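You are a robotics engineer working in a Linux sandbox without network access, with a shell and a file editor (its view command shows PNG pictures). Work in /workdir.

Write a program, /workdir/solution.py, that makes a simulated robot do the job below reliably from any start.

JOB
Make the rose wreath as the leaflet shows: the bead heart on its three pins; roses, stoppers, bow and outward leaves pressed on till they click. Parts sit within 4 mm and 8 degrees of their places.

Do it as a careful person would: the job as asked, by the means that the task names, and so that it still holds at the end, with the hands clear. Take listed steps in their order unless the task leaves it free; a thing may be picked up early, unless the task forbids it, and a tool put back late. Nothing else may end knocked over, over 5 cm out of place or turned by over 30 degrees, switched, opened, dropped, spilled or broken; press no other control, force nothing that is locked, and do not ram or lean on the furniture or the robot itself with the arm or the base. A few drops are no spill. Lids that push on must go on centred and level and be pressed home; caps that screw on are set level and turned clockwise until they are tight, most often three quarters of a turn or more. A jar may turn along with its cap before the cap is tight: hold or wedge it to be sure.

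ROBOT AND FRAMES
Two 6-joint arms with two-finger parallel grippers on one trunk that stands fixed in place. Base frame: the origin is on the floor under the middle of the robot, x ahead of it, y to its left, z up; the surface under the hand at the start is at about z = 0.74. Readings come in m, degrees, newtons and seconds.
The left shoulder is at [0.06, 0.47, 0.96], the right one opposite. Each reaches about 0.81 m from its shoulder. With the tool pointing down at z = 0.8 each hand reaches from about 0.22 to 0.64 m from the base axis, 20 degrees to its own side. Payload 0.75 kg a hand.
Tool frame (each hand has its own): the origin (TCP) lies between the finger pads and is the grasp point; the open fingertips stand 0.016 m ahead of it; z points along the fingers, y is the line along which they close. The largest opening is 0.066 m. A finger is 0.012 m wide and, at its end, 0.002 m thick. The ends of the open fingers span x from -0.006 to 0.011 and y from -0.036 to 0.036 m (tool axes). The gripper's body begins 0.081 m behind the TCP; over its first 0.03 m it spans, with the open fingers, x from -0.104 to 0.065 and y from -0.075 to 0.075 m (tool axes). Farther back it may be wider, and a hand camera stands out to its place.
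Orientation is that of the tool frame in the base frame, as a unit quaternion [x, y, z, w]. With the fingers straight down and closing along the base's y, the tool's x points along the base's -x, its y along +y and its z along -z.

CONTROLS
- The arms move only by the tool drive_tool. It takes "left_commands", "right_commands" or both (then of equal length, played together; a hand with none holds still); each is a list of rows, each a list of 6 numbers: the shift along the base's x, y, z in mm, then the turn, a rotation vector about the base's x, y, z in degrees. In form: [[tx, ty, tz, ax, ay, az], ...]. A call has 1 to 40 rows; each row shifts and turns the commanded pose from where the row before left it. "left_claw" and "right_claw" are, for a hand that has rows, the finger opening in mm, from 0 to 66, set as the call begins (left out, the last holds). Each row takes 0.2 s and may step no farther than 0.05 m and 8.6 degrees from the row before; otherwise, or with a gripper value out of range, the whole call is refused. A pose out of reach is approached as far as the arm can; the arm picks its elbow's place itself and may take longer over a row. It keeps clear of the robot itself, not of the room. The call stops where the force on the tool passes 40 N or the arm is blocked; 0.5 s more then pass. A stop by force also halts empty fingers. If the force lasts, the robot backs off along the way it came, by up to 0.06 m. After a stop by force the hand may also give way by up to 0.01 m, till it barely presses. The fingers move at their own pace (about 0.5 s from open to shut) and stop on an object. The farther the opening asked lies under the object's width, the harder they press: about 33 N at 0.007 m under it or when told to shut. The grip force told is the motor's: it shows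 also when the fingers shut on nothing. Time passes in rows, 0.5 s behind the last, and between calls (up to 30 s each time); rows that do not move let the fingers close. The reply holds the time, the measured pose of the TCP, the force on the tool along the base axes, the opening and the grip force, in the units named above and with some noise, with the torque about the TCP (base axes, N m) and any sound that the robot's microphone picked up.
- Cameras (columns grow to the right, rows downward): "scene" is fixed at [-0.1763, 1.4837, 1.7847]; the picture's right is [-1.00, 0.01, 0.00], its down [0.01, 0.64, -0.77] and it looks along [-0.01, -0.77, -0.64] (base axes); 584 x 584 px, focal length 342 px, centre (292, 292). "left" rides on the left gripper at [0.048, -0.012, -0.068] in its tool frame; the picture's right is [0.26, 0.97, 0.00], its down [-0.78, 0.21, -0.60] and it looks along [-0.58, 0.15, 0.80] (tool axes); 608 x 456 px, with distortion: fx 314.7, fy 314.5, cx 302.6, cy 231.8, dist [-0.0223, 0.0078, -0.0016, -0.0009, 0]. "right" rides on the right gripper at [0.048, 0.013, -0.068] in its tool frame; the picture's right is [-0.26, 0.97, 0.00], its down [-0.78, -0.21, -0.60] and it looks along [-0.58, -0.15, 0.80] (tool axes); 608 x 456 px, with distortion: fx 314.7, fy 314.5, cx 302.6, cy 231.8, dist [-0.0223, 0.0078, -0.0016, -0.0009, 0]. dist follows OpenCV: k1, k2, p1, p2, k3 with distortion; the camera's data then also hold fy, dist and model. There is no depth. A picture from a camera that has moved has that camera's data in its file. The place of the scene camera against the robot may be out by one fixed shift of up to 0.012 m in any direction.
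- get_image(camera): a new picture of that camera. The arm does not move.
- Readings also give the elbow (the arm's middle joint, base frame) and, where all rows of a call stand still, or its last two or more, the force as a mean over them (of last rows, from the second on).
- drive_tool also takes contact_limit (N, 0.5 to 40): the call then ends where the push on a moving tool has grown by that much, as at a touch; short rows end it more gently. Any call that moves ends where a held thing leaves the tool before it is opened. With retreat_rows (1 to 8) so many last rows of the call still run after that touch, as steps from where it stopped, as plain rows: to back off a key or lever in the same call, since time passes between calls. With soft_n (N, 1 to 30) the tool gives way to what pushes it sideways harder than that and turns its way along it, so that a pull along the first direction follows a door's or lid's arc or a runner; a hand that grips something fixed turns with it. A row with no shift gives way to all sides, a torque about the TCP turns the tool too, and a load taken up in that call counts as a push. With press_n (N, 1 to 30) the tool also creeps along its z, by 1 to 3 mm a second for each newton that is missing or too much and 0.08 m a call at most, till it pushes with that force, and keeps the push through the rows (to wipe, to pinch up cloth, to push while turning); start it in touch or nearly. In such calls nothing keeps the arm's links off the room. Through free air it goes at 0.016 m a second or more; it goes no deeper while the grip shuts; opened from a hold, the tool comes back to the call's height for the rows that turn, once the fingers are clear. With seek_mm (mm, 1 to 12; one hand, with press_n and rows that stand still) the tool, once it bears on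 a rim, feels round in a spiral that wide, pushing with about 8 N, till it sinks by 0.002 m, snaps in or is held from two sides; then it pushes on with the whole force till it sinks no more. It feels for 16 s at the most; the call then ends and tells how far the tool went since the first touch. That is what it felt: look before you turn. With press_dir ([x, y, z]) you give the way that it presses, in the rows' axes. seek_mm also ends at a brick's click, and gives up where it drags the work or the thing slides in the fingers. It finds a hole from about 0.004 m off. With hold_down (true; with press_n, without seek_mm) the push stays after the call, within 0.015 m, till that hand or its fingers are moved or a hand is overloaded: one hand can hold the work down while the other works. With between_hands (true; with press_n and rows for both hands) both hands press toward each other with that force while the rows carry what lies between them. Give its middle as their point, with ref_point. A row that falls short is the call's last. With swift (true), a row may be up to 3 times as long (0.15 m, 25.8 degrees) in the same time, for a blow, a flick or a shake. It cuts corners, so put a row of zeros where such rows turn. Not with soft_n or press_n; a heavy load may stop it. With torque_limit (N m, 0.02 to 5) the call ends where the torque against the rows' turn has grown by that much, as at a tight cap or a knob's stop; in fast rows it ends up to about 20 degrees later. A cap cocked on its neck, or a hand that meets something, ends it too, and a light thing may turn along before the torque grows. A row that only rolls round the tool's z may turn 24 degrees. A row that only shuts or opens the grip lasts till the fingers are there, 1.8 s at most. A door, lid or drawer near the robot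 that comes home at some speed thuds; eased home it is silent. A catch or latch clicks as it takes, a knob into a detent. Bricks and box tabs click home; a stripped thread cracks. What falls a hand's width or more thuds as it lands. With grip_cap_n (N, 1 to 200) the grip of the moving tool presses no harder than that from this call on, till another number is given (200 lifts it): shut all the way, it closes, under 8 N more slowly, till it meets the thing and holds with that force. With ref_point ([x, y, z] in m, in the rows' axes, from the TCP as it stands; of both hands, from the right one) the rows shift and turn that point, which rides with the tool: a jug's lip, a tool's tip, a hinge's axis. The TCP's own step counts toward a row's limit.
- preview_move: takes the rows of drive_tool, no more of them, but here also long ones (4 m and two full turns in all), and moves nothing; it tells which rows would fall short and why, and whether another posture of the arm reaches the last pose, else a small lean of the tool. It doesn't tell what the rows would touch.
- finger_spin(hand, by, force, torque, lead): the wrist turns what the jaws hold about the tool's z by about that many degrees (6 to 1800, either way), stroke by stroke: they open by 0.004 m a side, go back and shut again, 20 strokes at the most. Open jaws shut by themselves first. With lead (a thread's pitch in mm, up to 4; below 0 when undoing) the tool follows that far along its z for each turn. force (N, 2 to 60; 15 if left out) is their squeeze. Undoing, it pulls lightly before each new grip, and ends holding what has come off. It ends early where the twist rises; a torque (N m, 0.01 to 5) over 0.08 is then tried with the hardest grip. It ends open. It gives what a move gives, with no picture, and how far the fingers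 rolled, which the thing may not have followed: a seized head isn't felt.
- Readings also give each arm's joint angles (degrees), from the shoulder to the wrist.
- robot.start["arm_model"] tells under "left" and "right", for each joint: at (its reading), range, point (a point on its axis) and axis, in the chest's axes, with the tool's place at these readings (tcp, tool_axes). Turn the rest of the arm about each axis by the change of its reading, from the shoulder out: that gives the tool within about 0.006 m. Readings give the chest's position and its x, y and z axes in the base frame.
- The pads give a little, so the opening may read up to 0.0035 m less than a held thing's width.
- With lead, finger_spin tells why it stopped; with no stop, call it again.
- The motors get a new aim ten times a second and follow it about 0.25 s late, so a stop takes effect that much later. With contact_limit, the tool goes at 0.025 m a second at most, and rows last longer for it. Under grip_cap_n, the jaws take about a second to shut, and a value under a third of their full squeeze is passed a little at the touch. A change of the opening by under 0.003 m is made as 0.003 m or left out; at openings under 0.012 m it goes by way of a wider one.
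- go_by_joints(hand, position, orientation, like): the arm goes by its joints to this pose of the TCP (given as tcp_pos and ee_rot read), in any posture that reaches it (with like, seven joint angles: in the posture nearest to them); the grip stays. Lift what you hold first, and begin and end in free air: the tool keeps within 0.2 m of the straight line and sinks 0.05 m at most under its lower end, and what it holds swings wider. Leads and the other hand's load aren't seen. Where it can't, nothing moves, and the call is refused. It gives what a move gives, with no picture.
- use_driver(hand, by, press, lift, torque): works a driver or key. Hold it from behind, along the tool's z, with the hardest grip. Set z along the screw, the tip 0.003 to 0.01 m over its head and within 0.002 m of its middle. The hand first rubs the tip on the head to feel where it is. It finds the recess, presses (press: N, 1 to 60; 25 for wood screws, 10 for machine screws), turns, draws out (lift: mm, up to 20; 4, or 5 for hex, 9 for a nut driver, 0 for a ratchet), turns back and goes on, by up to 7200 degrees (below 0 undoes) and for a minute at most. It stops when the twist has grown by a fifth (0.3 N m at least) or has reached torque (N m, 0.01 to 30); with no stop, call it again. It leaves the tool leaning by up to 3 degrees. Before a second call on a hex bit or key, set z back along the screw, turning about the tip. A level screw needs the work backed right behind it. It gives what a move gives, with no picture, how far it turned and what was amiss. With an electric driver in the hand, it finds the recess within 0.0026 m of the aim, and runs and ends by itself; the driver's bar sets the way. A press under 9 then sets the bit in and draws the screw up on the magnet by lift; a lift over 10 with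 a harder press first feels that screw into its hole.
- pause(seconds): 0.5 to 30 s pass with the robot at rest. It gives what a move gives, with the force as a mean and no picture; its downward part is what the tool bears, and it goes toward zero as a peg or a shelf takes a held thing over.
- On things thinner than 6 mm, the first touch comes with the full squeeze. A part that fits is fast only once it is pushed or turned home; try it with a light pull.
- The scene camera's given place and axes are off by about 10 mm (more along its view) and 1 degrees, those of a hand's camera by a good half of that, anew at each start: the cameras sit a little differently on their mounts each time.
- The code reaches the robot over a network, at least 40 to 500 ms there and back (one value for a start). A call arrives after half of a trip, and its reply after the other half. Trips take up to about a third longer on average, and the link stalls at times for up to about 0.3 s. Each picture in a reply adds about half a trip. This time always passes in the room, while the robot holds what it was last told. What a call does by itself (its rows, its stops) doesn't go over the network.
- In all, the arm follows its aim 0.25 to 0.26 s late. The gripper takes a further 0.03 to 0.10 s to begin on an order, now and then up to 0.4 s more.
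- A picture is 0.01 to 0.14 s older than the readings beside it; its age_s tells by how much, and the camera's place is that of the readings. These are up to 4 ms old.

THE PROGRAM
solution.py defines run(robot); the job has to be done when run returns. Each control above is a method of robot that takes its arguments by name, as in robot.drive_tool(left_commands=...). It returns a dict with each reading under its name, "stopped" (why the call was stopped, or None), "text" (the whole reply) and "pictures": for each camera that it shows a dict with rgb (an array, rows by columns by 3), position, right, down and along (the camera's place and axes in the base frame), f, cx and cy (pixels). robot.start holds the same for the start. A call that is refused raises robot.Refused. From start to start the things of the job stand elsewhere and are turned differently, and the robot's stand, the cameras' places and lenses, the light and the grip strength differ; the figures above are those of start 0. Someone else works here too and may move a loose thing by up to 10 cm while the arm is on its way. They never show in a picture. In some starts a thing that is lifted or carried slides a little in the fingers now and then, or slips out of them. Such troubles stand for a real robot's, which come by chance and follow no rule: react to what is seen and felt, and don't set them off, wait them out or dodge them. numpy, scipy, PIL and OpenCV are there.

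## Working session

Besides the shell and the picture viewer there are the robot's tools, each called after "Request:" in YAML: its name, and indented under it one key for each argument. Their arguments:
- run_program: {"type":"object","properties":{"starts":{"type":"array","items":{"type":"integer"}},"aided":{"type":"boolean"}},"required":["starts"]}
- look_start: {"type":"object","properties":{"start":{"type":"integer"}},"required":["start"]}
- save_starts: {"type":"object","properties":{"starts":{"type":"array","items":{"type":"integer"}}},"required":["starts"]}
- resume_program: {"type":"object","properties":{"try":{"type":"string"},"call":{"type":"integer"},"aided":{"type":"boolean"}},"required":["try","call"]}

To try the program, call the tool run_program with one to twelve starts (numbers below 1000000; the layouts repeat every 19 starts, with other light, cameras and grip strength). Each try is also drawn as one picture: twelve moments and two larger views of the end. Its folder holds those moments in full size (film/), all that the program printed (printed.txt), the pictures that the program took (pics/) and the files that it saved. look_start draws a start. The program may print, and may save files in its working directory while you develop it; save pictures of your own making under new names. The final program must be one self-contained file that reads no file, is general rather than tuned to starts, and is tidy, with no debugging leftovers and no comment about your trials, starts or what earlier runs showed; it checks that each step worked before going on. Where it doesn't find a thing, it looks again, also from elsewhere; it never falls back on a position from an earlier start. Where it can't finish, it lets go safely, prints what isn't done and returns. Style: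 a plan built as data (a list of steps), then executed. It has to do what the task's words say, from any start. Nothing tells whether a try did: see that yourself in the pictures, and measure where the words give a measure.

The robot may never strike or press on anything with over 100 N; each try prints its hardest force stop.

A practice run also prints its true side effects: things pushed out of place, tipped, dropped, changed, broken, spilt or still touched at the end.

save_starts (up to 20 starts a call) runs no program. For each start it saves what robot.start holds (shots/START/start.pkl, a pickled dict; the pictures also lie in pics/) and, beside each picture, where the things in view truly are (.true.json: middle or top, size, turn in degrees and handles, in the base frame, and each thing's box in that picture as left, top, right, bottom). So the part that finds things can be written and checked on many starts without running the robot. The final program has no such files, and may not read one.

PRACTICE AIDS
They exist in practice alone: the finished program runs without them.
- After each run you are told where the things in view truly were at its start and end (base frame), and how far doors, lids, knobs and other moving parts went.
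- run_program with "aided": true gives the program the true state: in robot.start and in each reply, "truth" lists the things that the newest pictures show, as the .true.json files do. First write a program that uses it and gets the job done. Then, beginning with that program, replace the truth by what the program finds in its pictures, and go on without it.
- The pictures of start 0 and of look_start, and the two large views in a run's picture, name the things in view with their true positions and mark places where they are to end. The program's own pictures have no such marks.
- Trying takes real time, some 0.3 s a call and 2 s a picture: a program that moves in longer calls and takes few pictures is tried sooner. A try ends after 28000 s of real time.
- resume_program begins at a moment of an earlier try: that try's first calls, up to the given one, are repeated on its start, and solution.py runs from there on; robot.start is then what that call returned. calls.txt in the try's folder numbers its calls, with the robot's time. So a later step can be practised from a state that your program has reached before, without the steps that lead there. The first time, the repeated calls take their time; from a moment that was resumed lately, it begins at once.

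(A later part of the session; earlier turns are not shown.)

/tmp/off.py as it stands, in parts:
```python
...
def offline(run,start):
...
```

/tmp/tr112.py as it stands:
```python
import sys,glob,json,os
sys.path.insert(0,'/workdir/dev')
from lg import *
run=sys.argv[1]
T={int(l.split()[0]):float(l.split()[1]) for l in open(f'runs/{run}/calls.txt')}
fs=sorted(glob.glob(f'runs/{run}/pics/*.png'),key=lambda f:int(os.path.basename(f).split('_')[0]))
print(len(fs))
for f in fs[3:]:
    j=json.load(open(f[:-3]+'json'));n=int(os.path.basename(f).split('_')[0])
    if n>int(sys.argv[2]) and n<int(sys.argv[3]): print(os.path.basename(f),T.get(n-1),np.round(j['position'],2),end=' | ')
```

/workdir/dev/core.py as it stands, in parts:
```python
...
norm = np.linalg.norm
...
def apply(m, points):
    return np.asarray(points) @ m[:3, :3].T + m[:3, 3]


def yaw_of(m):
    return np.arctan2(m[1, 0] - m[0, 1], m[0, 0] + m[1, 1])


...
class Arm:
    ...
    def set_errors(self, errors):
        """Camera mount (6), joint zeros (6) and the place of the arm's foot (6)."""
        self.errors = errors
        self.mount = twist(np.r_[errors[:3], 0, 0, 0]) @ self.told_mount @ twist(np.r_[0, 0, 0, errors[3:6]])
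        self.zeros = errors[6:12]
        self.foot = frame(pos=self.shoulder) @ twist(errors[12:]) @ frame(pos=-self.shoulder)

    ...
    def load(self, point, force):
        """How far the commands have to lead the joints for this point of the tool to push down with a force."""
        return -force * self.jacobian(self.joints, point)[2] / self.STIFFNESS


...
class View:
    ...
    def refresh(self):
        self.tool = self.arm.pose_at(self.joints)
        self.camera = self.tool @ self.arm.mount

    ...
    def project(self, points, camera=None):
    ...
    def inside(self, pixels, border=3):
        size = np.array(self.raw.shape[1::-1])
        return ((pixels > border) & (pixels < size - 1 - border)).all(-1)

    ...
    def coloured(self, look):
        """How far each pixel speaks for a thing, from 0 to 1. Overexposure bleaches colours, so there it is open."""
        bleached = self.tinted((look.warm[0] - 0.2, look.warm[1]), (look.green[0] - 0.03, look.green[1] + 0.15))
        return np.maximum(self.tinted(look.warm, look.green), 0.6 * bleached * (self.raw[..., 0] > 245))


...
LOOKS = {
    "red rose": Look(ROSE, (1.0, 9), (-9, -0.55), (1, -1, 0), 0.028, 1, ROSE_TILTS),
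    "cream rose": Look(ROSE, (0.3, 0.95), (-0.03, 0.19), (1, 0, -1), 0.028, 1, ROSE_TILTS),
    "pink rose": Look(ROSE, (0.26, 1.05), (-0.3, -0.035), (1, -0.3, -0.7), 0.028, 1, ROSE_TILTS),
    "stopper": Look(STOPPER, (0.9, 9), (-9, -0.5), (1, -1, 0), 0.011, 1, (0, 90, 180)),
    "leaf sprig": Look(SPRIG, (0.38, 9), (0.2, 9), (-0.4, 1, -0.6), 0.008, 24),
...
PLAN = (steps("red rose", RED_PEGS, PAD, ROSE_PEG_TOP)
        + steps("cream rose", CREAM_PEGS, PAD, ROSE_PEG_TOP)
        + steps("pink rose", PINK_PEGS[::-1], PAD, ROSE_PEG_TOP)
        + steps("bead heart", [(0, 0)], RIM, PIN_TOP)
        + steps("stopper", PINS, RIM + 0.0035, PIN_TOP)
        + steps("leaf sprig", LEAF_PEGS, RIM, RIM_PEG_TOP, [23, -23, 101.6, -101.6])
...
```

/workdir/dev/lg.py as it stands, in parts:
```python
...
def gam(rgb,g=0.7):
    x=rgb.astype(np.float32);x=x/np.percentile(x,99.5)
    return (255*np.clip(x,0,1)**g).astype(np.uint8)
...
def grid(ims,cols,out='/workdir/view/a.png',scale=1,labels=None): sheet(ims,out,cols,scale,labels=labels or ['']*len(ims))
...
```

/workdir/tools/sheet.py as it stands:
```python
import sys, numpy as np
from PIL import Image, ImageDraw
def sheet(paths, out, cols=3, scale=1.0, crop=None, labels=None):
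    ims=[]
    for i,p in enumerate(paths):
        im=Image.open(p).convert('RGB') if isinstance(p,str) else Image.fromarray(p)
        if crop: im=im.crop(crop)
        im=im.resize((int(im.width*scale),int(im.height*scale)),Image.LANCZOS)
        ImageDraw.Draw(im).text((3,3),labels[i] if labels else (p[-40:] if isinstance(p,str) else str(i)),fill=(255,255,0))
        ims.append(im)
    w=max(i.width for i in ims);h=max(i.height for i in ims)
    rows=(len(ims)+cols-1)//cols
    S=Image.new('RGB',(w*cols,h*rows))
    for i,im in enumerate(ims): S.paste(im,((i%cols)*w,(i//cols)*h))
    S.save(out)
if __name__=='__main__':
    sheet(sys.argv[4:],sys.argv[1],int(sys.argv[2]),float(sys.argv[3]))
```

```bash
cd /workdir; sed -n 1560,1946p solution.py
```

```text
            tools = np.array([shifted(arm.pose, shift) for shift in shifts])
            room = np.minimum(obstacles.clearance(tools @ held.grip, points),
                              obstacles.clearance(tools, hand_points(arm.side, held.part.grasp.width)))
            barred = (arm.margin(tools) < rad(1)) | [held.under_deck(tool @ held.grip) > 0 for tool in tools]
            arm.glide(tools[(norm(shifts, axis=1) - 5 * np.minimum(room, 0.014) + barred).argmin()], 0.005)
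            arm.glide(raised(arm.pose, 0.045), 0.012)

    def let_go(self, arm, opening):
        arm.relax()
        arm.send([], rest=3, claw=opening)
        self.held = None
        arm.glide(hover(arm.pose), 0.012)

    def carry(self, held, pose):
        self.travel(held.arm, pose @ inv(held.grip), hang=max(held.hang - 0.005, 0.02))
        view = held.arm.look()
        held.check(view)
        view.hide(held.cover(view))
        return view

    def set_down(self, held, spot):
        arm, part = held.arm, held.part
        spot = self.best_pose(held, spot, part.grasp.opening)
        self.carry(held, raised(spot, 0.03))
        arm.glide(raised(spot, 0.012) @ inv(held.grip), 0.01)
        for trust in (1, 0, 0):
            arm.nudge(raised(spot, -0.002) @ inv(held.grip), held.grip[:3, 3], rest=3, trust=trust)
            if (held.pose - spot)[2, 3] < 0.0015:
                break
        part.pose = level(*held.pose[:2, 3], TABLE, yaw_of(held.pose))
        self.let_go(arm, part.grasp.opening)

    # -- parts that have tipped over

    def examine(self, part):
        """Look at a doubtful part from three sides, and return the pose in which it rests."""
        point, views = part.middle, []
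        arm = min(self.arms, key=lambda arm: norm(point - arm.shoulder))
        for turn, lean in ((0, 0), (70, 20), (-70, 20), (130, 10), (-130, 10)):
            if len(views) < 3 and point[0] - (0.08 + 0.002 * lean) * np.cos(arm.bearing(point) + rad(turn)) > DECK_EDGE:
                views += filter(None, [self.view_from(arm, point + (0, 0, 0.015), turn, lean, 0.2)])
        for view in views:
            view.hide(self.cover(view, self.others(part)))
        pose, score = (lying if is_round(part.kind) else lying_flat)(views, part.kind, point)
        if score < (0.35 if is_round(part.kind) else 0.55):
            raise Trouble(f"what was taken for a {part.kind} is none")
        if part.kind == "stopper":
            pose = lying_stopper(views, apply(pose, (0, 0, 0.0095)))
        part.lie_about(pose)
        self.clutter = [post for post in self.clutter if norm(part.middle[:2] - post[:2]) > 0.045]
        return pose

    def righting(self, part, pose):
        """The best way to turn a part from this pose toward upright, or else to bring it where that can be done.

        Returns the arm, and its tool's poses for taking the part and for letting it go."""
        point, hinge = FACE_DOWN_PINCHES.get(part.kind, ((0, 0, part.grasp.height), 0))
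        tilt, axis = np.arccos(pose[2, 2]), np.arctan2(pose[1, hinge], pose[0, hinge])
        point = np.maximum(apply(pose, point), (-np.inf, -np.inf, TABLE + 0.0115))
        ways, any_ways = (inv(pose) @ [pinching(point, axis + rad(side), rad(lean)) for side in range(90, 450, stride)
                                       for lean in range(-54, 55, 6)]
                          for stride in (180, 15 if is_round(part.kind) else 180))
        takes = pose @ turns(24 if tilt > rad(170) and is_round(part.kind) else 1)[:, None] @ ways
        obstacles, options = self.obstacles(part), []
        cost_of = functools.partial(self.effort, opening=part.grasp.opening, obstacles=obstacles)
        bulk = part.grasp.posts if is_round(part.kind) else [(0, 0, 0.045, 0)]
        spots = (self.free_spots(bulk, obstacles, DECK_EDGE + 0.09)[::3, None] @ turns(12)).reshape(-1, 1, 4, 4)
        if len(spots):
            turned, moved = (spots @ resting(part.kind, rot_x(-turn) @ rot_z(-axis) @ pose[:3, :3])
                             for turn in (min(tilt, rad(100)), 0))
            turning = {arm: cost_of(arm, turned @ ways) for arm in self.arms}
            moving = {arm: cost_of(arm, moved @ ways) for arm in self.arms}
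            onward = RELAY_COST + np.min([(moving[arm] + turning[arm].min(0)).min(1) for arm in self.arms], 0)
            for arm in self.arms:
                take = cost_of(arm, takes)
                for ends, costs in ((turned, turning[arm]), (moved, moving[arm] + onward[:, None])):
                    i, way = np.unravel_index((take.min(0) + costs).argmin(), costs.shape)
                    options.append((take[:, way].min() + costs[i, way], arm, takes[take[:, way].argmin(), way],
                                    ends[i, 0] @ ways[way]))
                take = cost_of(arm, pose @ any_ways)  # just to move the part, the fingers may close on it askew
                puts = moved[:, 0] @ any_ways[take.argmin()]
                costs = 2 * RELAY_COST + take.min() + cost_of(arm, puts) + onward
                options.append((costs.min(), arm, pose @ any_ways[take.argmin()], puts[costs.argmin()]))
        cost, *best = min(options, key=lambda option: option[0], default=[np.inf])
        if not np.isfinite(cost):
            raise Trouble(f"the {part.kind} has tipped over where no hand can right it")
        return best

    def stand_up(self, part):
        """Make sure that a part stands upright, or turn it so far that way that it topples upright or onto its side."""
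        pose = self.examine(part)
        part.sure = pose[2, 2] > 0.99
        if not part.sure:
            arm, take, put = self.righting(part, pose)
            self.travel(arm, hover(take), claw=part.grasp.opening)
            self.draw_out(self.take(arm, part, take))
            self.travel(arm, raised(put, 0.04), hang=0.05)
            arm.glide(raised(put, 0.012), 0.01)
            arm.glide(raised(put, 0.002), 0.005, rest=3)
            part.lie_about(arm.pose @ inv(take) @ pose)
            self.let_go(arm, part.grasp.opening)

    # -- pressing on

    def lookout(self, held, seat, height):
        """Where to hold a part above its seat, so that the camera sees the seat past the part and the fingers."""
        arm, view = held.arm, held.first_view
        covered = view.cover(held.pieces, view.tool @ held.grip) | view.fingers
        room = cv2.distanceTransform(np.pad(1 - covered, 1), cv2.DIST_L2, 3)

        def merit(pose):
            pixel = view.project([raised(seat, 0.01)[:3, 3]], pose @ inv(held.grip) @ arm.mount)
            aside = norm((pose - seat)[:2, 3]) / height
            return min(sample(room, pixel)[0], 50) - 30 * aside - 1e4 * held.under_deck(pose)

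        shifts = height * np.array(list(itertools.product(np.linspace(-0.6, 0.6, 9), np.linspace(-0.6, 0.6, 9), [1])))
        return max((arm.eased(shifted(seat, shift) @ inv(held.grip), 26) @ held.grip for shift in shifts), key=merit)

    def call_helper(self, arm, point, lean, far):
        """Bring the other hand's camera to bear on a point, while this arm stays where it is."""
        helper, = set(self.arms) - {arm}
        self.busy = set()
        self.view_from(helper, point, lean=lean, far=far, shoot=False)
        self.busy.add(arm)
        return helper

    def present(self, held):
        """Hold a sprig out to the other hand's camera, to read which way its leaves point."""
        arm, side = held.arm, np.sign(held.arm.shoulder[1])
        self.travel(arm, tool_pose((0.36, 0.04 * side, 0.9), rad(-80) * side, rad(27)), hang=held.hang, rest=3)
        helper = self.call_helper(arm, apply(held.pose, (0.02, 0, 0)), 20, 0.28)
        view = held.seen_by(helper)
        held.read_roll(view, arm.pose, PRESENTING)
        held.grip = held.rolled = held.rolled @ level(0, 0, 0, -side * ROLL_ALLOWANCE)

    def press_on(self, held, step):
        arm, part, search = held.arm, held.part, Search()
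        opening = part.grasp.width + SPARE_OPENING
        if held.masked:
            self.present(held)
        for _ in range(3):
            slot = inv(self.form) @ self.best_pose(held, self.form @ step.slot, opening)
            self.aim = arm, self.form @ slot @ inv(held.grip)
            views = [self.carry(held, self.lookout(held, self.form @ slot, step.peg + gap)) for gap in (0.1, 0.038)]
            if not self.locate_form(views, slot, part):
                raise Trouble("the form is no longer where it was")
            if self.thread(held, self.form @ slot, step.peg, search):
                self.press(held, self.form @ slot)
            arm.relax()
            if "snap" in arm.sounds:
                part.slot = slot
                if is_round(part.kind):
                    self.draw_home(held)
                self.let_go(arm, opening)
                if not is_round(part.kind):
                    self.check_direction(arm, part)
                return
        raise Trouble(f"the {part.kind} did not go on its peg")

    def draw_home(self, held):
        """Pressing makes the form creep. Draw it toward its home by the part that has just clicked on."""
        arm, start = held.arm, held.pose
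        back = (self.form_home @ held.part.slot - start)[:3, 3] * (1, 1, 0)
        if norm(back) > 0.004:
            goal = shifted(arm.pose, back * (min(norm(back), 0.012) + 0.004) / norm(back))
            if arm.margin(goal) > 0.15:
                arm.glide(goal, 0.004, rest=3)
                self.form = shifted(self.form, (held.pose - start)[:3, 3] * (1, 1, 0))

    def pull_form(self):
        """Slide the form out from the robot's deck, by a rose or a stopper that lies in line with its middle."""
        back, moves = (home_for(self.form) - self.form)[:3, 3], []
        for part in [part for part in self.placed if is_round(part.kind)]:
            part.pose, obstacles = self.place_of(part), self.obstacles(part)
            lever = (part.pose - self.form)[1, 3]
            for arm in self.arms:
                costs, tools = self.efforts(arm, part.kind, [part.pose], part.grasp.opening, obstacles, 36)
                costs[arm.margin(frame(pos=back) @ tools) < rad(3)] = np.inf
                moves.append(Move(costs.min() + (lever / 0.015) ** 2, arm, part, tools[0, costs.argmin()], None))
        cost, arm, part, tool, _ = min(moves, key=lambda move: move.cost)
        if not np.isfinite(cost):
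            raise Trouble("the form stands too near the robot, and no hand can pull it out")
        self.travel(arm, hover(tool), claw=part.grasp.opening)
        self.take(arm, part, tool)
        self.held, self.stale = None, True
        arm.glide(shifted(arm.pose, 1.1 * back), 0.005, rest=3)
        self.form = shifted(self.form, back)
        self.let_go(arm, part.grasp.width + SPARE_OPENING)

    def check_direction(self, arm, part):
        """See which way a part points on its peg. Once it has clicked it no longer turns, so a flaw is only noted."""
        arm.send([], claw=0.066)
        view = arm.look()
        self.locate_form([view], part.slot)
        seat = self.place_of(part)
        view.hide(self.cover(view, self.others(part)))
        result = fit([Sight(view, part.look.pieces, part.look.mix)], seat, PRESSING)
        turn = np.degrees(abs(yaw_of(inv(result.pose) @ seat)))
        if turn > 8 and result.quality > 0.45:
            self.flaws.append(f"a {part.kind} points {turn:.0f} degrees off")

    def thread(self, held, seat, peg, search):
        """Dab a part on the peg till its socket takes it. Peg is the height of the peg's top over the seat."""
        arm, mouth = held.arm, held.grip[:3, 3]
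        tool = seat @ inv(held.grip)
        arm.sounds = ""
        arm.glide(raised(tool, peg + 0.016), 0.008)
        for dab in range(6):
            aim = shifted(tool, search.aim())
            arm.nudge(raised(aim, peg + 0.006), mouth, trust=0 if dab else 1)
            if norm((apply(arm.pose, mouth) - apply(aim, mouth))[:2]) > 0.003:
                arm.nudge(raised(aim, peg + 0.005), mouth)
            arm.nudge(raised(aim, peg - 0.008), mouth, rest=3, trust=0.5)
            for least in (-np.inf, 0.0028):  # the joints' friction may hold back a part that has begun to enter
                if least < peg - (held.pose - seat)[2, 3] < 0.005:
                    arm.send([arm.sent + arm.load(mouth, 2.5)], rest=3)
            held.feel()
            miss = (held.pose - seat)[:3, 3]
            if miss[2] < peg - 0.005:
                return True
            if miss[2] > peg + 0.005:
                arm.relax()
                raise Trouble(f"the {held.part.kind} meets something above its peg")
            search.missed(miss)
        return False

    def press(self, held, seat):
        """Push a threaded part down, harder and harder, till it clicks."""
        arm, mouth = held.arm, held.grip[:3, 3]
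        drops = np.linspace(0, (held.pose - seat)[2, 3], 5)[1:]
        arm.follow([arm.steer(raised(arm.pose, -drop), mouth) for drop in drops], trust=0)
        base = arm.sent
        for force in range(4, 36, 4):
            if "snap" in arm.sounds or arm.send(np.linspace(arm.sent, base + arm.load(mouth, force), 3)[1:], rest=3):
                break

    # -- the bead heart

    def watch(self, held, helper):
        """Measure both the heart and the form in a picture of the other hand. Returns how far off the eyelets are."""
        view = held.seen_by(helper)
        sights, pivot = [Sight(view, BEADS, (0, 0.5, 0.5))], held.pose @ inv(held.first_grip) @ frame(pos=PINCH)
        result = fit(sights, held.pose, CARRYING, pivot=pivot)
        if result.quality < 0.5:
            starts = [pivot @ twist((0, 0, 0, *rad(turn))) @ inv(pivot) @ held.pose
                      for turn in itertools.product((0, 8, -8), (0, 10, -10), (0, 4, -4))]
            result = best_fit(fit(sights, start, CARRYING, pivot=pivot) for start in starts)
        grip = inv(held.arm.pose) @ result.pose
        if result.quality < 0.35:
            raise Trouble("the bead heart is not where the hand should hold it")
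        held.grip = grip
        if held.tilt > rad(7):
            raise Trouble("the bead heart tips in the fingers")
        view.hide(held.cover(view))
        if not self.locate_form([view], np.eye(4), held.part):
            raise Trouble("the form is no longer where it was")
        return self.eyelet_misses(held)

    def eyelet_misses(self, held):
        return apply(held.pose, EYELETS) - apply(raised(self.form, RIM), EYELETS)

    def lay_heart(self, held, step):
        arm, part = held.arm, held.part

        def lower(height, trust):
            goal = raised(self.form @ step.slot, height) @ inv(held.grip)
            arm.nudge(goal, apply(held.grip, EYELETS.mean(0)), rest=3, trust=trust)
            held.feel()

        arm.glide(raised(arm.pose, 0.06), 0.012, rest=3)
        if held.check(arm.look()) < 0.45 or held.tilt > rad(4):
            raise Trouble("the bead heart tips in the fingers")
        self.travel(arm, raised(self.form @ step.slot, 0.07) @ inv(held.grip), hang=held.hang + 0.03, rest=3)
        held.feel()
        self.aim = arm, self.form @ step.slot @ inv(held.grip)
        helper = self.call_helper(arm, apply(self.form, (0.01, 0.03 * np.sign(arm.shoulder[1]), 0.03)), 8, 0.29)
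        self.watch(held, helper)
        for _ in range(8):
            arm.glide(raised(self.form @ step.slot, 0.045) @ inv(held.grip), 0.008)
            lower(step.peg + 0.012, 1)
            self.watch(held, helper)
            for _ in range(4):
                lower(step.peg + 0.006, 0.6)
                if norm(self.eyelet_misses(held)[:, :2], axis=1).max() < 0.002:
                    break
            lower(step.peg - 0.009, 0.5)
            misses = self.watch(held, helper)
            if norm(misses[:, :2], axis=1).max() < 0.004 and misses[:, 2].max() < step.peg - 0.003:
                lower(0.002, 0)
                part.pose, part.slot = held.pose, step.slot
                self.let_go(arm, part.grasp.width + SPARE_OPENING)
                held.grip = inv(arm.pose) @ part.pose
                misses = self.watch(held, helper)
                if norm(misses[:, :2], axis=1).max() > 0.004 or misses[:, 2].max() > 0.006:
                    part.pose, part.slot = held.pose, None
                return
            arm.relax()
        raise Trouble("the bead heart did not go on its pins")

    # -- a whole step

    def attempt(self, step):
        """Make one move toward a step."""
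        loose = [part for part in self.parts if part.kind == step.kind and part.slot is None]
        if step.kind == "leaf sprig":  # first take any that would come to lie under this one's leaves
            leaves = Part(step.kind, self.form @ step.slot).middle
            loose = [part for part in loose if norm((part.middle - leaves)[:2]) < SPRIG_ROOM] or loose
        if step.kind == "bow" and (self.form @ step.slot)[0, 3] < DECK_EDGE + 0.03:
            self.pull_form()
            return
        if loose and not any(part.sure for part in loose):
            self.part = loose[0]
            self.stand_up(self.part)
            return
        move = self.choose(step, [part for part in loose if part.sure])
        self.part = move.part
        held = self.pick(move.arm, move.part, move.tool)
        if held is None:
            return
        if move.spot is not None:
            self.set_down(held, move.spot)
        elif step.kind == "bead heart":
            self.lay_heart(held, step)
        else:
            self.press_on(held, step)

    def free_hands(self):
        """Put back what is held, open the fingers and lift them."""
        held = self.held
        if held and held.there:
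            arm, tool = held.arm, held.first_view.tool
            with contextlib.suppress(Trouble):
                self.travel(arm, raised(tool, 0.03), hang=held.hang + 0.03)
                arm.glide(raised(tool, 0.002), 0.008, rest=3)
        for arm in self.busy | ({held.arm} if held else set()):
            self.let_go(arm, arm.read("grip_width") + 0.008)

    def do(self, step):
        """Bring one part to its place, whatever goes wrong on the way. Returns whether that worked."""
        for _ in range(14):
            self.part = self.aim = None
            try:
                if self.stale:
                    self.survey()
                    self.stale = False
                self.attempt(step)
            except FAULTS as trouble:
                print(f"{step.kind}: {trouble}")
                if self.aim and (not self.held or self.held.there):
                    self.bad_aims.append(self.aim)
                self.doubts += filter(None, [self.part])
                self.free_hands()
                self.stale = True
            if any(distance(part.slot, step.slot) < 0.001 for part in self.placed):
                return True
        return False


# ---------------------------------------------------------------- the plan

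def steps(kind, places, seat, top, yaws=itertools.repeat(0)):
    """The steps for parts of a kind: where on the form they go, at what height, and on pegs that end at what height."""
    return [Step(kind, level(x, y, seat, rad(yaw)), top - seat) for (x, y), yaw in zip(places, yaws)]


PLAN = (steps("red rose", RED_PEGS, PAD, ROSE_PEG_TOP)
        + steps("cream rose", CREAM_PEGS, PAD, ROSE_PEG_TOP)
        + steps("pink rose", PINK_PEGS[::-1], PAD, ROSE_PEG_TOP)
        + steps("bead heart", [(0, 0)], RIM, PIN_TOP)
        + steps("stopper", PINS, RIM + 0.0035, PIN_TOP)
        + steps("leaf sprig", LEAF_PEGS, RIM, RIM_PEG_TOP, [23, -23, 101.6, -101.6])
        + steps("bow", [BOW_PEG], RIM, RIM_PEG_TOP))


def run(robot):
    worker, left = Worker(robot), list(PLAN)
    try:
        worker.calibrate()
        while left and worker.do(left[0]):
            left.pop(0)
    except FAULTS as trouble:
        print(trouble)
    for arm in list(worker.busy):
        with contextlib.suppress(Trouble):
            worker.park(arm)
    undone = [f"{count} x {kind}" for kind, count in Counter(step.kind for step in left).items()] + worker.flaws
    print("Not done: " + ", ".join(undone) if undone else "The wreath is finished.")
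```

```bash
cd /workdir; cat dev/lg.py | head -60; python3 - <<'E'
from PIL import Image
im=Image.open('runs/041_start127/film.png');print(im.size)
im=Image.open('runs/041_start127/film/11_1157s.png');print(im.size)
E
```

```text
import sys,pickle,glob,os
sys.path.insert(0,'/workdir/dev');sys.path.insert(0,'/workdir/tools')
from core import *
from sheet import sheet
np.set_printoptions(precision=4,suppress=True,linewidth=200)
class Fake:
    def __init__(s,start): s.start=start
def load(run):
    path=glob.glob(f'/workdir/runs/{run}*/log.pkl')[0] if not os.path.exists(f'/workdir/runs/{run}/log.pkl') else f'/workdir/runs/{run}/log.pkl'
    log=pickle.load(open(path,'rb'))
    files=sorted([f for f in glob.glob(os.path.dirname(path)+'/pics/*.png') if int(os.path.basename(f).split('_')[0])>0],key=lambda f:int(os.path.basename(f).split('_')[0]))
    for f,r in zip(files,[r for n,kw,r in log if n=='get_image']): r['file']=f
    r=Fake(log[0][2]);arms={h:Arm(r,h) for h in HANDS}
    return log,arms
def pic(reply):
    c,p=next(iter(reply['pictures'].items()));p=dict(p)
    if p['rgb'] is None: p['rgb']=np.array(Image.open(reply['file']).convert('RGB'))
    if p['rgb'].ndim<3: p['rgb']=cv2.imdecode(p['rgb'],1)
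    return c,p
def gam(rgb,g=0.7):
    x=rgb.astype(np.float32);x=x/np.percentile(x,99.5)
    return (255*np.clip(x,0,1)**g).astype(np.uint8)
from PIL import Image,ImageDraw
def plot(series,title='',size=(330,220),equal=False):
    """series: list of (x,y,colour or list of colours,line)"""
    im=Image.new('RGB',size,'white');d=ImageDraw.Draw(im)
    X=np.concatenate([np.ravel(s[0]) for s in series]);Y=np.concatenate([np.ravel(s[1]) for s in series])
    x0,x1,y0,y1=X.min(),X.max()+1e-9,Y.min(),Y.max()+1e-9
    if equal:
        s=max((x1-x0)/(size[0]-50),(y1-y0)/(size[1]-35));x1=x0+s*(size[0]-50);y1=y0+s*(size[1]-35)
    f=lambda x,y:(40+(x-x0)/(x1-x0)*(size[0]-50),size[1]-18-(y-y0)/(y1-y0)*(size[1]-35))
    def ticks(a,b):
        st=10**np.floor(np.log10((b-a)/2.5));st*=max([k for k in(1,2,5) if (b-a)/(st*k)>=2.5]);return np.arange(np.ceil(a/st),np.floor(b/st)+1)*st
    for t in ticks(x0,x1): d.line([f(t,y0),f(t,y1)],fill=(220,220,220));d.text((f(t,y0)[0]-8,size[1]-14),f'{t:.4g}',fill='black')
    for t in ticks(y0,y1): d.line([f(x0,t),f(x1,t)],fill=(220,220,220) if abs(t)>1e-12 else (120,120,120));d.text((1,f(x0,t)[1]-5),f'{t:.4g}',fill='black')
    for s in series:
        P=[f(x,y) for x,y in zip(s[0],s[1])]
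        if len(s)>3 and s[3]: d.line(P,fill=s[2])
        for i,(x,y) in enumerate(P): d.ellipse([x-1.5,y-1.5,x+1.5,y+1.5],fill=s[2] if isinstance(s[2],(str,tuple)) else s[2][i])
    d.text((45,1),title,fill='black');return np.array(im)
def grid(ims,cols,out='/workdir/view/a.png',scale=1,labels=None): sheet(ims,out,cols,scale,labels=labels or ['']*len(ims))
def views_of(run,tags=None):
    """yields (note, View) with the run's calibration"""
    log,arms=load(run);out=[];form=None
    for n,kw,r in log:
        if n=='note' and kw['tag']=='calib':
            for a,e in zip(arms.values(),kw['errors']): a.set_errors(e)
            form=kw['form']
    note={}
    for n,kw,r in log:
        if n in('drive_tool','pause','go_by_joints'):
            for a in arms.values(): a.reply=r
        elif n=='note' and kw['tag'] not in('aim','calib'): note=kw
        elif n=='get_image':
            if tags is None or note.get('tag') in tags:
                c,p=pic(r)
                if c in arms: v=View(arms[c],p);v.truth=r.get('truth');v.n=r.get('n');v.note=note;out.append(v)
            note={}
    return out,arms,form
def draw(v,pts,col=(0,255,0),im=None,s=2,g=0.7,r=1):
(1280, 1000)
(640, 400)
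```

View /workdir/runs/041_start127/film.png

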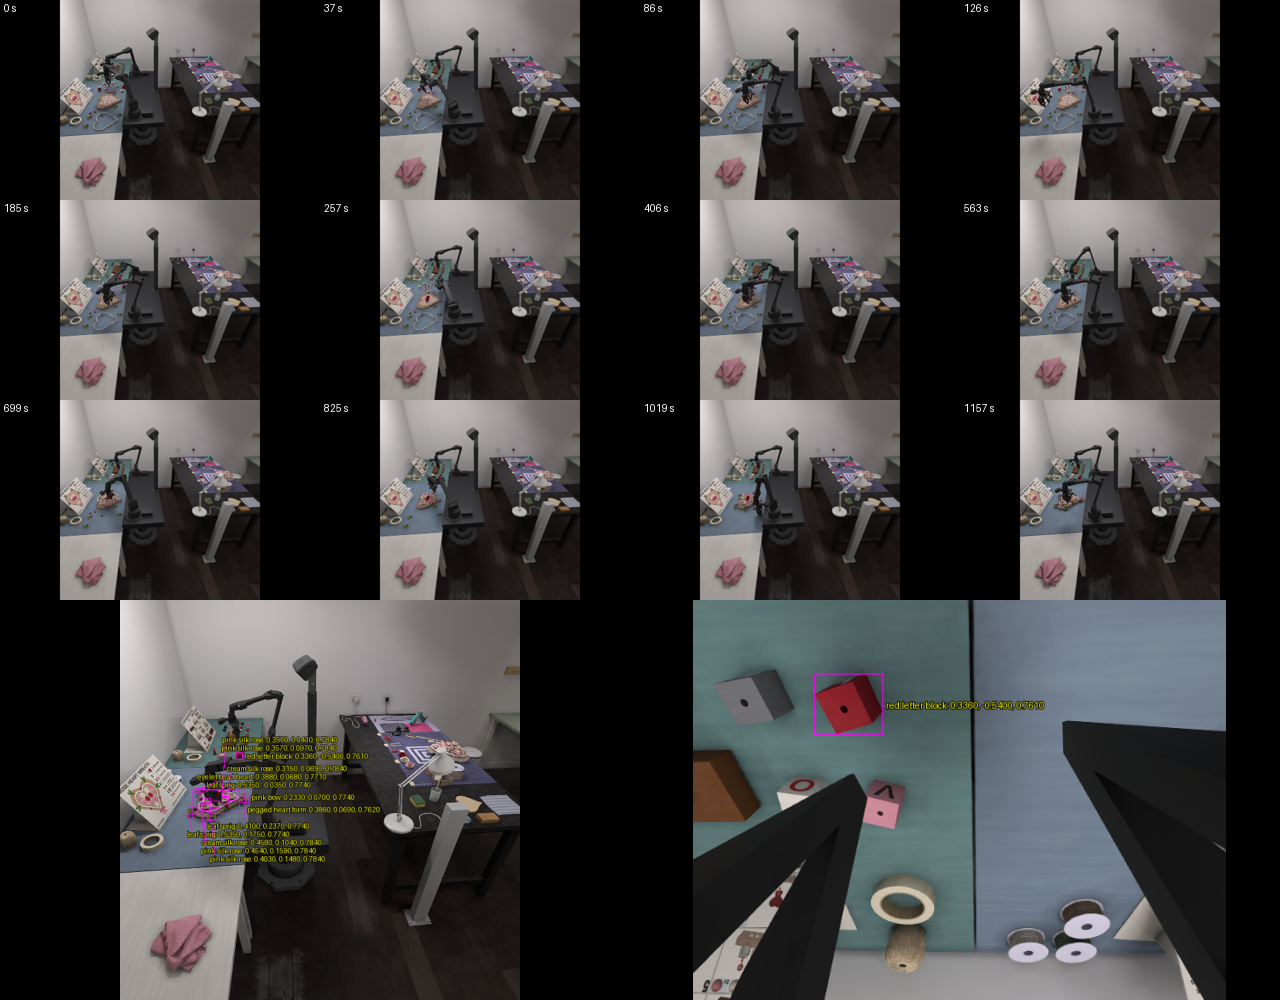

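```bash
cd /workdir; cat > /tmp/last.py <<'E'
import sys,glob,json
sys.path.insert(0,'/workdir/dev')
from lg import *
batch=sys.argv[1];lo,hi=int(sys.argv[2]),int(sys.argv[3])
runs=sorted(glob.glob(f'/workdir/runs/{batch}_*'))[lo:hi]
ims=[];labels=[]
for run in runs:
    fs=sorted(glob.glob(run+'/pics/*.png'),key=lambda f:int(os.path.basename(f).split('_')[0]))
    for f in (fs[-3],fs[-1]):
        ims.append(gam(np.array(Image.open(f).convert('RGB'))));labels.append(run.split('_')[-1]+' '+os.path.basename(f))
grid(ims,4,out=sys.argv[4],scale=0.7,labels=labels)
E
python3 /tmp/last.py 041 0 6 view/a.png; python3 /tmp/last.py 041 6 12 view/b.png
```

```text
(no output)
```

View /workdir/view/a.png

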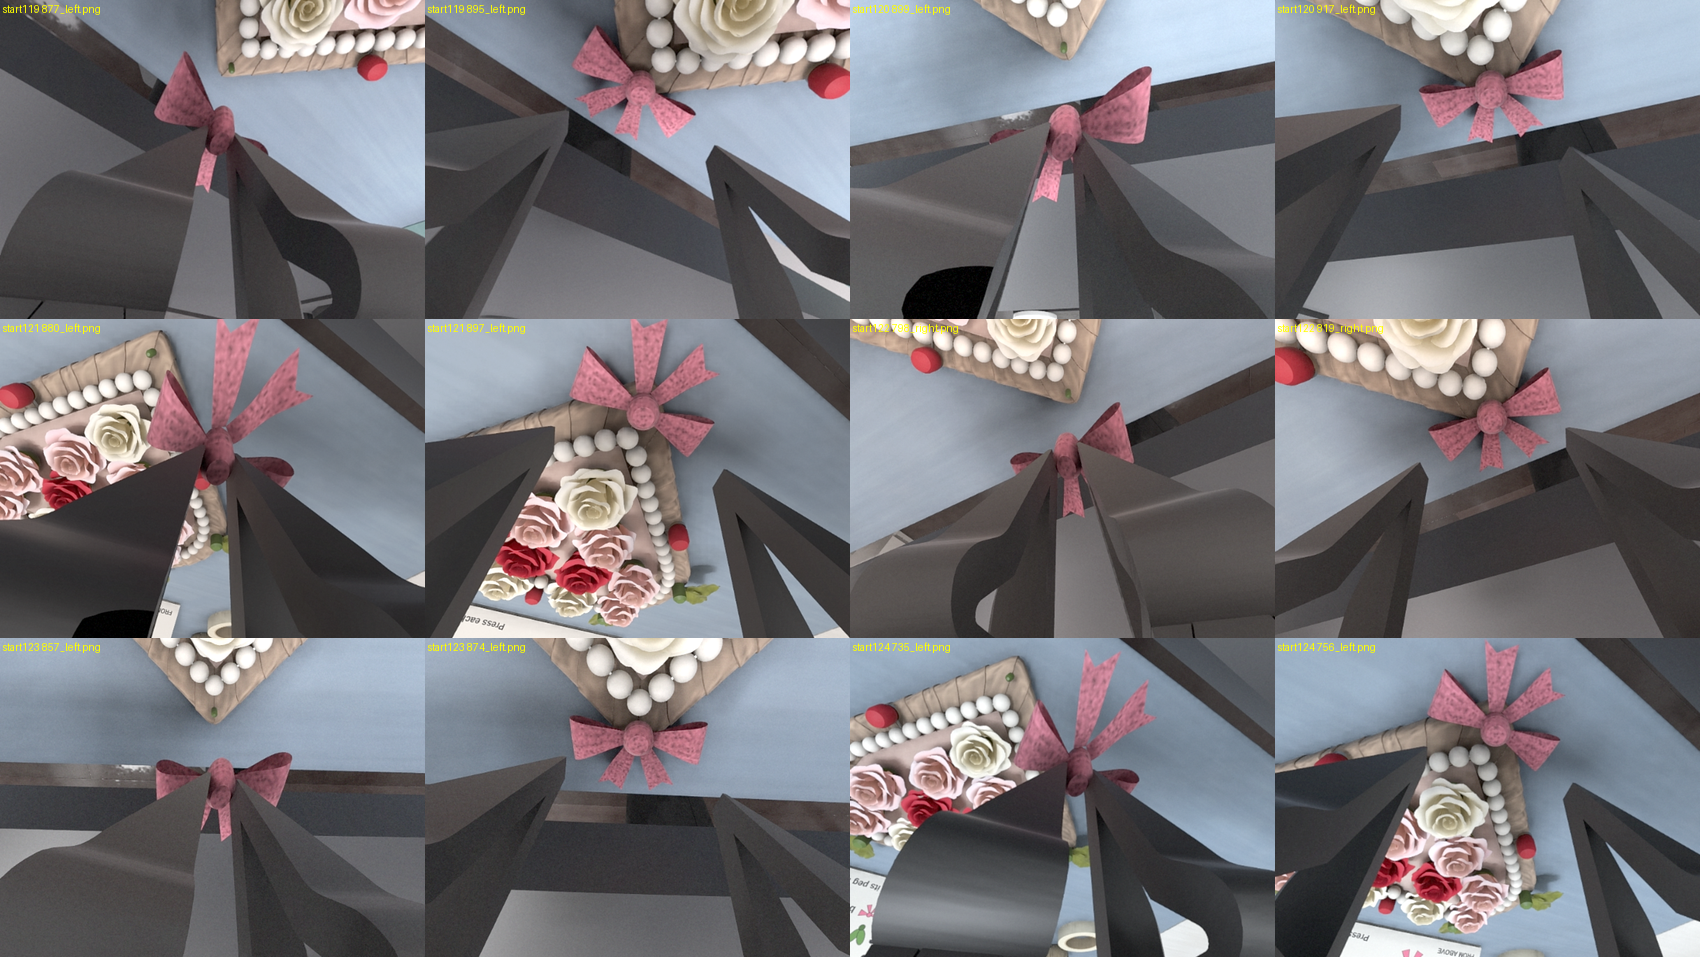

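View /workdir/view/b.png

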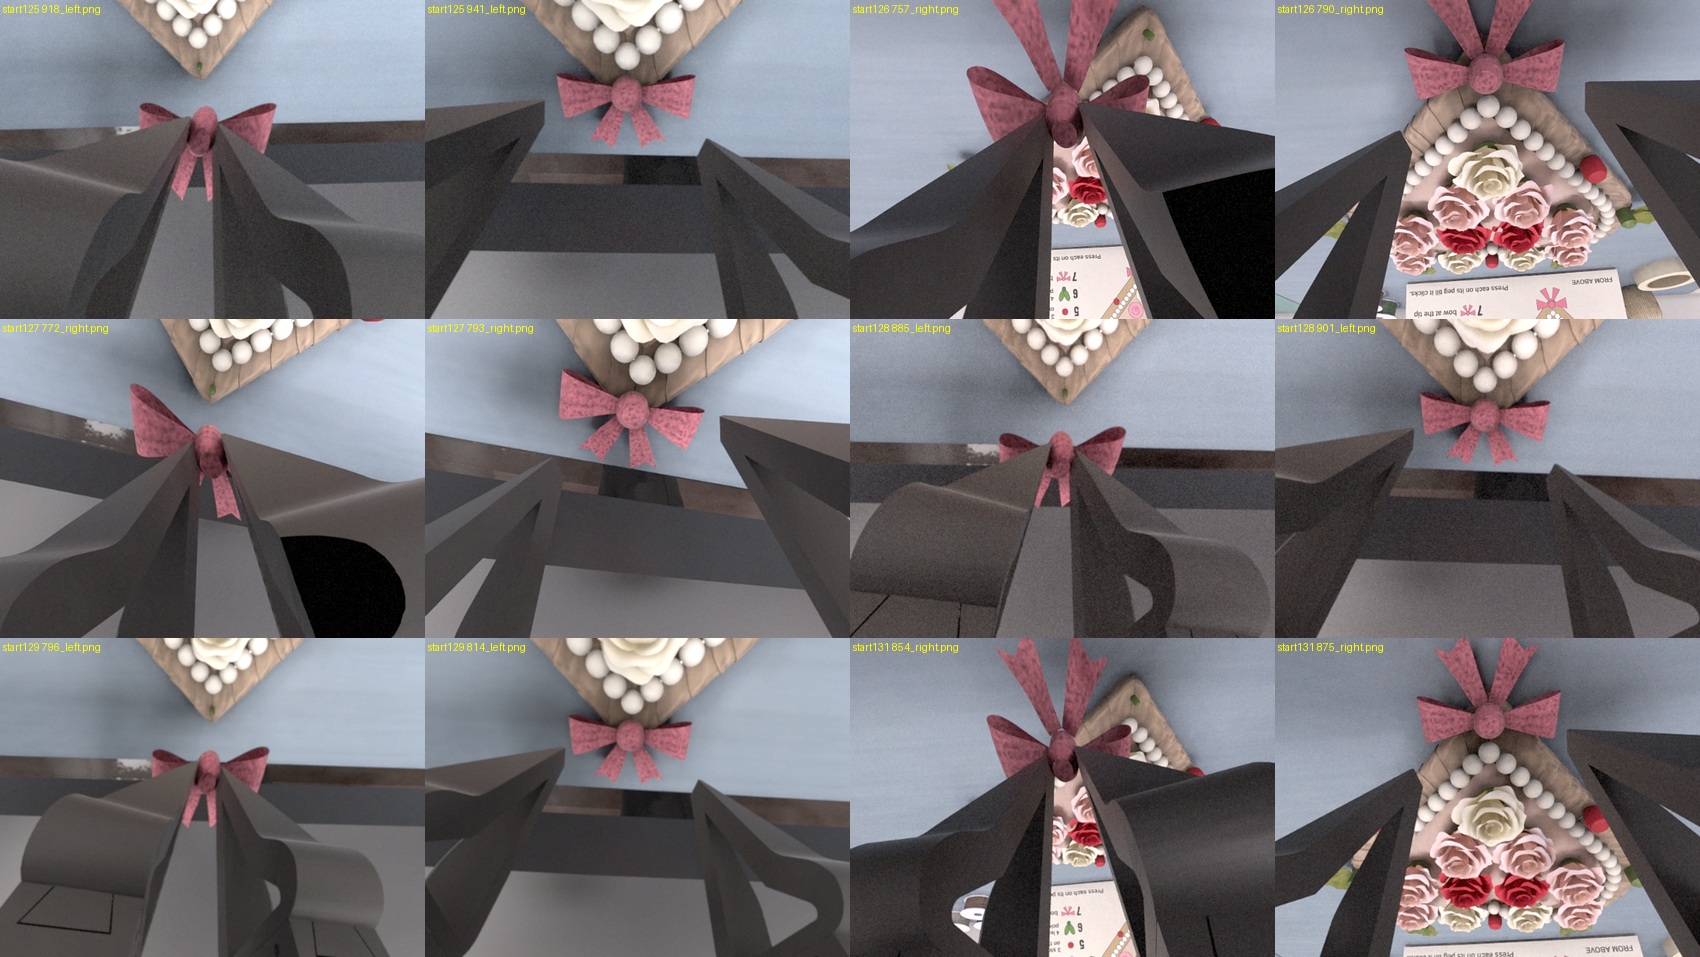

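```bash
cd /workdir; cat > /tmp/stp.py <<'E'
import sys
sys.path.insert(0,'/tmp')
from off import *
from multiprocessing import Pool
def one(run):
    start=int(run.split('start')[1]);st,arms,V=offline(run,start);A=list(arms.values())
    errs,form=pickle.load(open(f'/tmp/cal_{run}.pkl','rb'))
    for a,e in zip(A,errs): a.set_errors(e)
    for v in V: v.refresh()
    crops=[]
    late=V[-24:]
    for step in PLAN[12:15]:
        best=None
        for v in late:
            p=apply(form@step.slot,(0,0,0.01));px=v.project([p])
            if not v.inside(px,25)[0]: continue
            x,y=np.round(px[0]).astype(int)
            red=v.coloured(LOOKS['stopper'])[max(y-22,0):y+22,max(x-22,0):x+22]
            d=norm(v.camera[:3,3]-p)
            exp=(0.019*315/d)**2
            share=min(red.sum()/exp,1.0)
            sc=share+0.002*(v.n-V[-1].n)/5-abs(d-0.15)
            if best is None or sc>best[0]: best=(sc,v,x,y,d)
        sc,v,x,y,d=best;r=int(0.04*315/d)
        im=np.pad(gam(v.raw),((r,r),(r,r),(0,0)))[y:y+2*r,x:x+2*r]
        crops.append((cv2.resize(im,(170,170),interpolation=cv2.INTER_CUBIC),f'{start} {v.n}'))
    return crops
if __name__=='__main__':
    runs=sorted(os.path.basename(p) for p in glob.glob(f'/workdir/runs/{sys.argv[1]}_*'))
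    R=sum(Pool(4).map(one,runs),[])
    grid([c for c,_ in R],9,labels=[l for _,l in R])
E
python3 /tmp/stp.py 041
```

```text
(no output)
```

View /workdir/view/a.png

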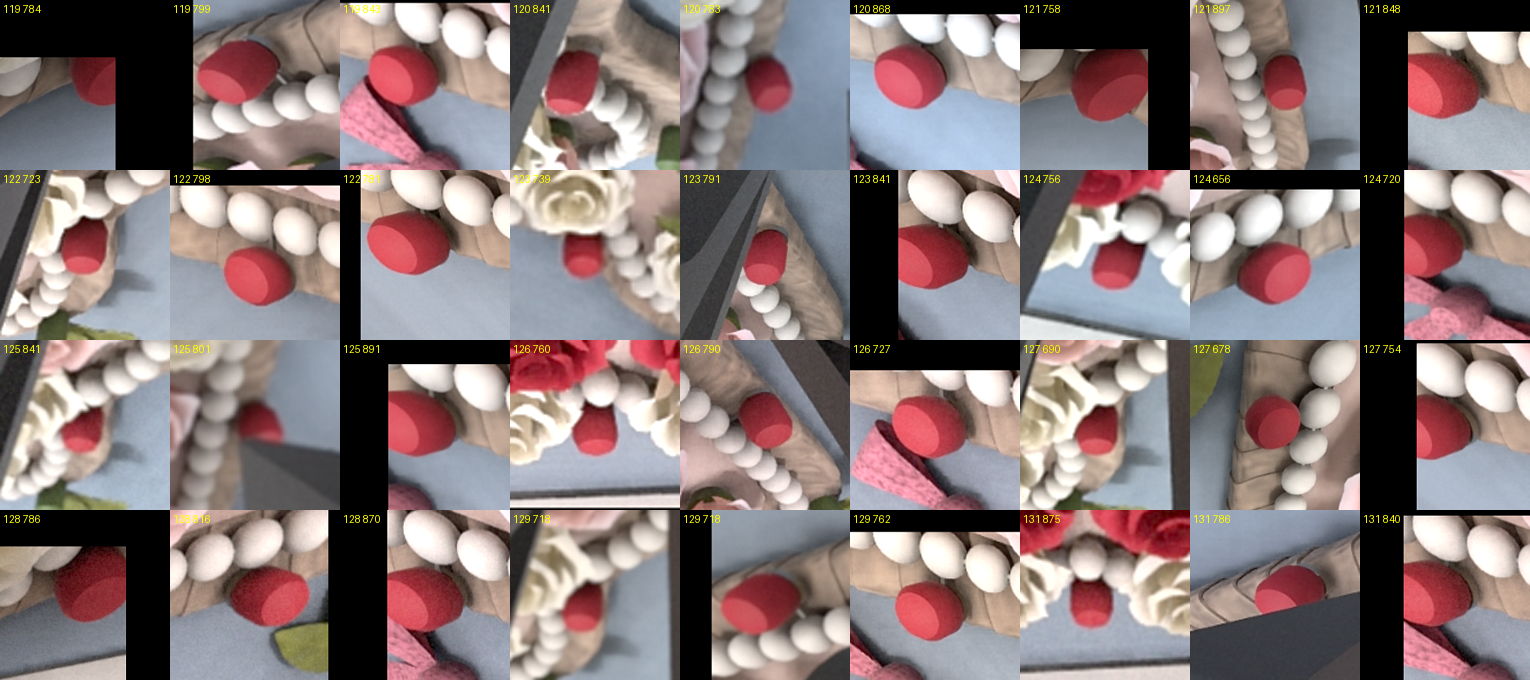

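```bash
cd /workdir; python3 /tmp/tr112.py 041_start127 700 800; echo; sed -n 715,760p runs/041_start127/calls.txt | cut -c1-200; python3 - <<'E'
import pickle,sys
sys.path.insert(0,'/workdir/dev')
from lg import *
for b in('037','041'):
    try: R=pickle.load(open(f'/tmp/ver_{b}.pkl','rb'))
    except Exception as e: print(e);continue
    for run,out in R.items(): print(run,' | '.join('%d: %.1f q%.2f'%(n,(y-np.degrees(yaw_of(s.slot))+90+180)%360-180,q) for (n,y,q),s in zip(out,PLAN[15:])))
E
```

```text
127
703_left.png 1106.8 [0.4  0.26 0.91] | 706_left.png 1110.8 [0.28 0.36 0.88] | 715_left.png 1121.4 [0.28 0.36 0.83] | 718_left.png 1124.5 [ 0.23 -0.01  0.84] | 727_right.png 1139.2 [ 0.3  -0.09  0.87] | 732_right.png 1146.3 [ 0.3  -0.08  0.83] | 736_right.png 1157.0 [ 0.44 -0.03  0.97] | 739_right.png None [ 0.42 -0.04  0.9 ] | 754_right.png None [ 0.44 -0.03  0.91] | 758_right.png None [ 0.41 -0.12  0.9 ] | 766_right.png None [ 0.42 -0.12  0.84] | 772_right.png None [0.3  0.09 0.96] | 775_right.png None [0.28 0.08 0.91] | 793_right.png None [0.29 0.09 0.91] | 
715 1123.6 s drive_tool
716 1124.4 s drive_tool
717 1124.5 s get_image
718 1126.7 s drive_tool
719 1128.3 s drive_tool
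720 1130.3 s drive_tool
721 1131.7 s drive_tool
722 1133.1 s drive_tool
723 1134.2 s drive_tool
724 1136.0 s drive_tool
725 1137.4 s drive_tool
726 1139.2 s drive_tool
727 1140.8 s drive_tool
728 1141.9 s drive_tool
729 1142.9 s drive_tool
730 1144.3 s drive_tool
731 1146.3 s drive_tool
732 1147.5 s drive_tool
733 1148.2 s drive_tool
734 1148.3 s get_image
735 1157.0 s drive_tool
[Errno 2] No such file or directory: '/tmp/ver_037.pkl'
041_start119 744: 89.6 q0.92 | 784: 90.5 q0.87 | 812: 89.4 q0.94 | 861: 90.3 q0.84 | 895: 89.3 q0.84
041_start120 750: 89.7 q0.95 | 809: 92.7 q0.84 | 837: 90.6 q0.92 | 886: 88.9 q0.87 | 917: 88.9 q0.82
041_start121 715: 89.3 q0.96 | 785: 89.0 q0.89 | 811: 91.7 q0.93 | 862: 90.3 q0.88 | 897: 92.1 q0.87
041_start122 668: 90.3 q0.94 | 707: 89.8 q0.91 | 735: 92.2 q0.95 | 781: 90.3 q0.85 | 819: 89.4 q0.85
041_start123 720: 87.2 q0.95 | 760: 89.1 q0.88 | 788: 88.4 q0.95 | 841: 88.8 q0.91 | 874: 90.5 q0.83
041_start124 605: 87.5 q0.94 | 645: 88.9 q0.88 | 672: 88.1 q0.92 | 720: 90.6 q0.82 | 756: 91.7 q0.88
041_start125 784: 91.1 q0.94 | 826: 86.2 q0.87 | 854: 91.4 q0.93 | 905: 91.8 q0.90 | 941: 91.8 q0.84
041_start126 625: 90.0 q0.94 | 663: 90.1 q0.85 | 693: 90.1 q0.92 | 743: 90.6 q0.85 | 790: 89.6 q0.57
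041_start127 619: 88.3 q0.94 | 672: 90.3 q0.88 | 703: 91.0 q0.94 | 754: 82.3 q0.85 | 793: 82.0 q0.32
041_start128 749: 89.6 q0.93 | 786: 90.1 q0.87 | 816: 89.3 q0.91 | 870: 91.2 q0.89 | 901: 88.9 q0.84
041_start129 645: 88.5 q0.94 | 703: 89.0 q0.86 | 731: 88.0 q0.95 | 778: 87.6 q0.87 | 814: 89.8 q0.85
041_start131 697: 91.5 q0.96 | 753: 89.7 q0.85 | 786: 87.6 q0.96 | 840: 86.6 q0.89 | 875: 87.4 q0.88
```

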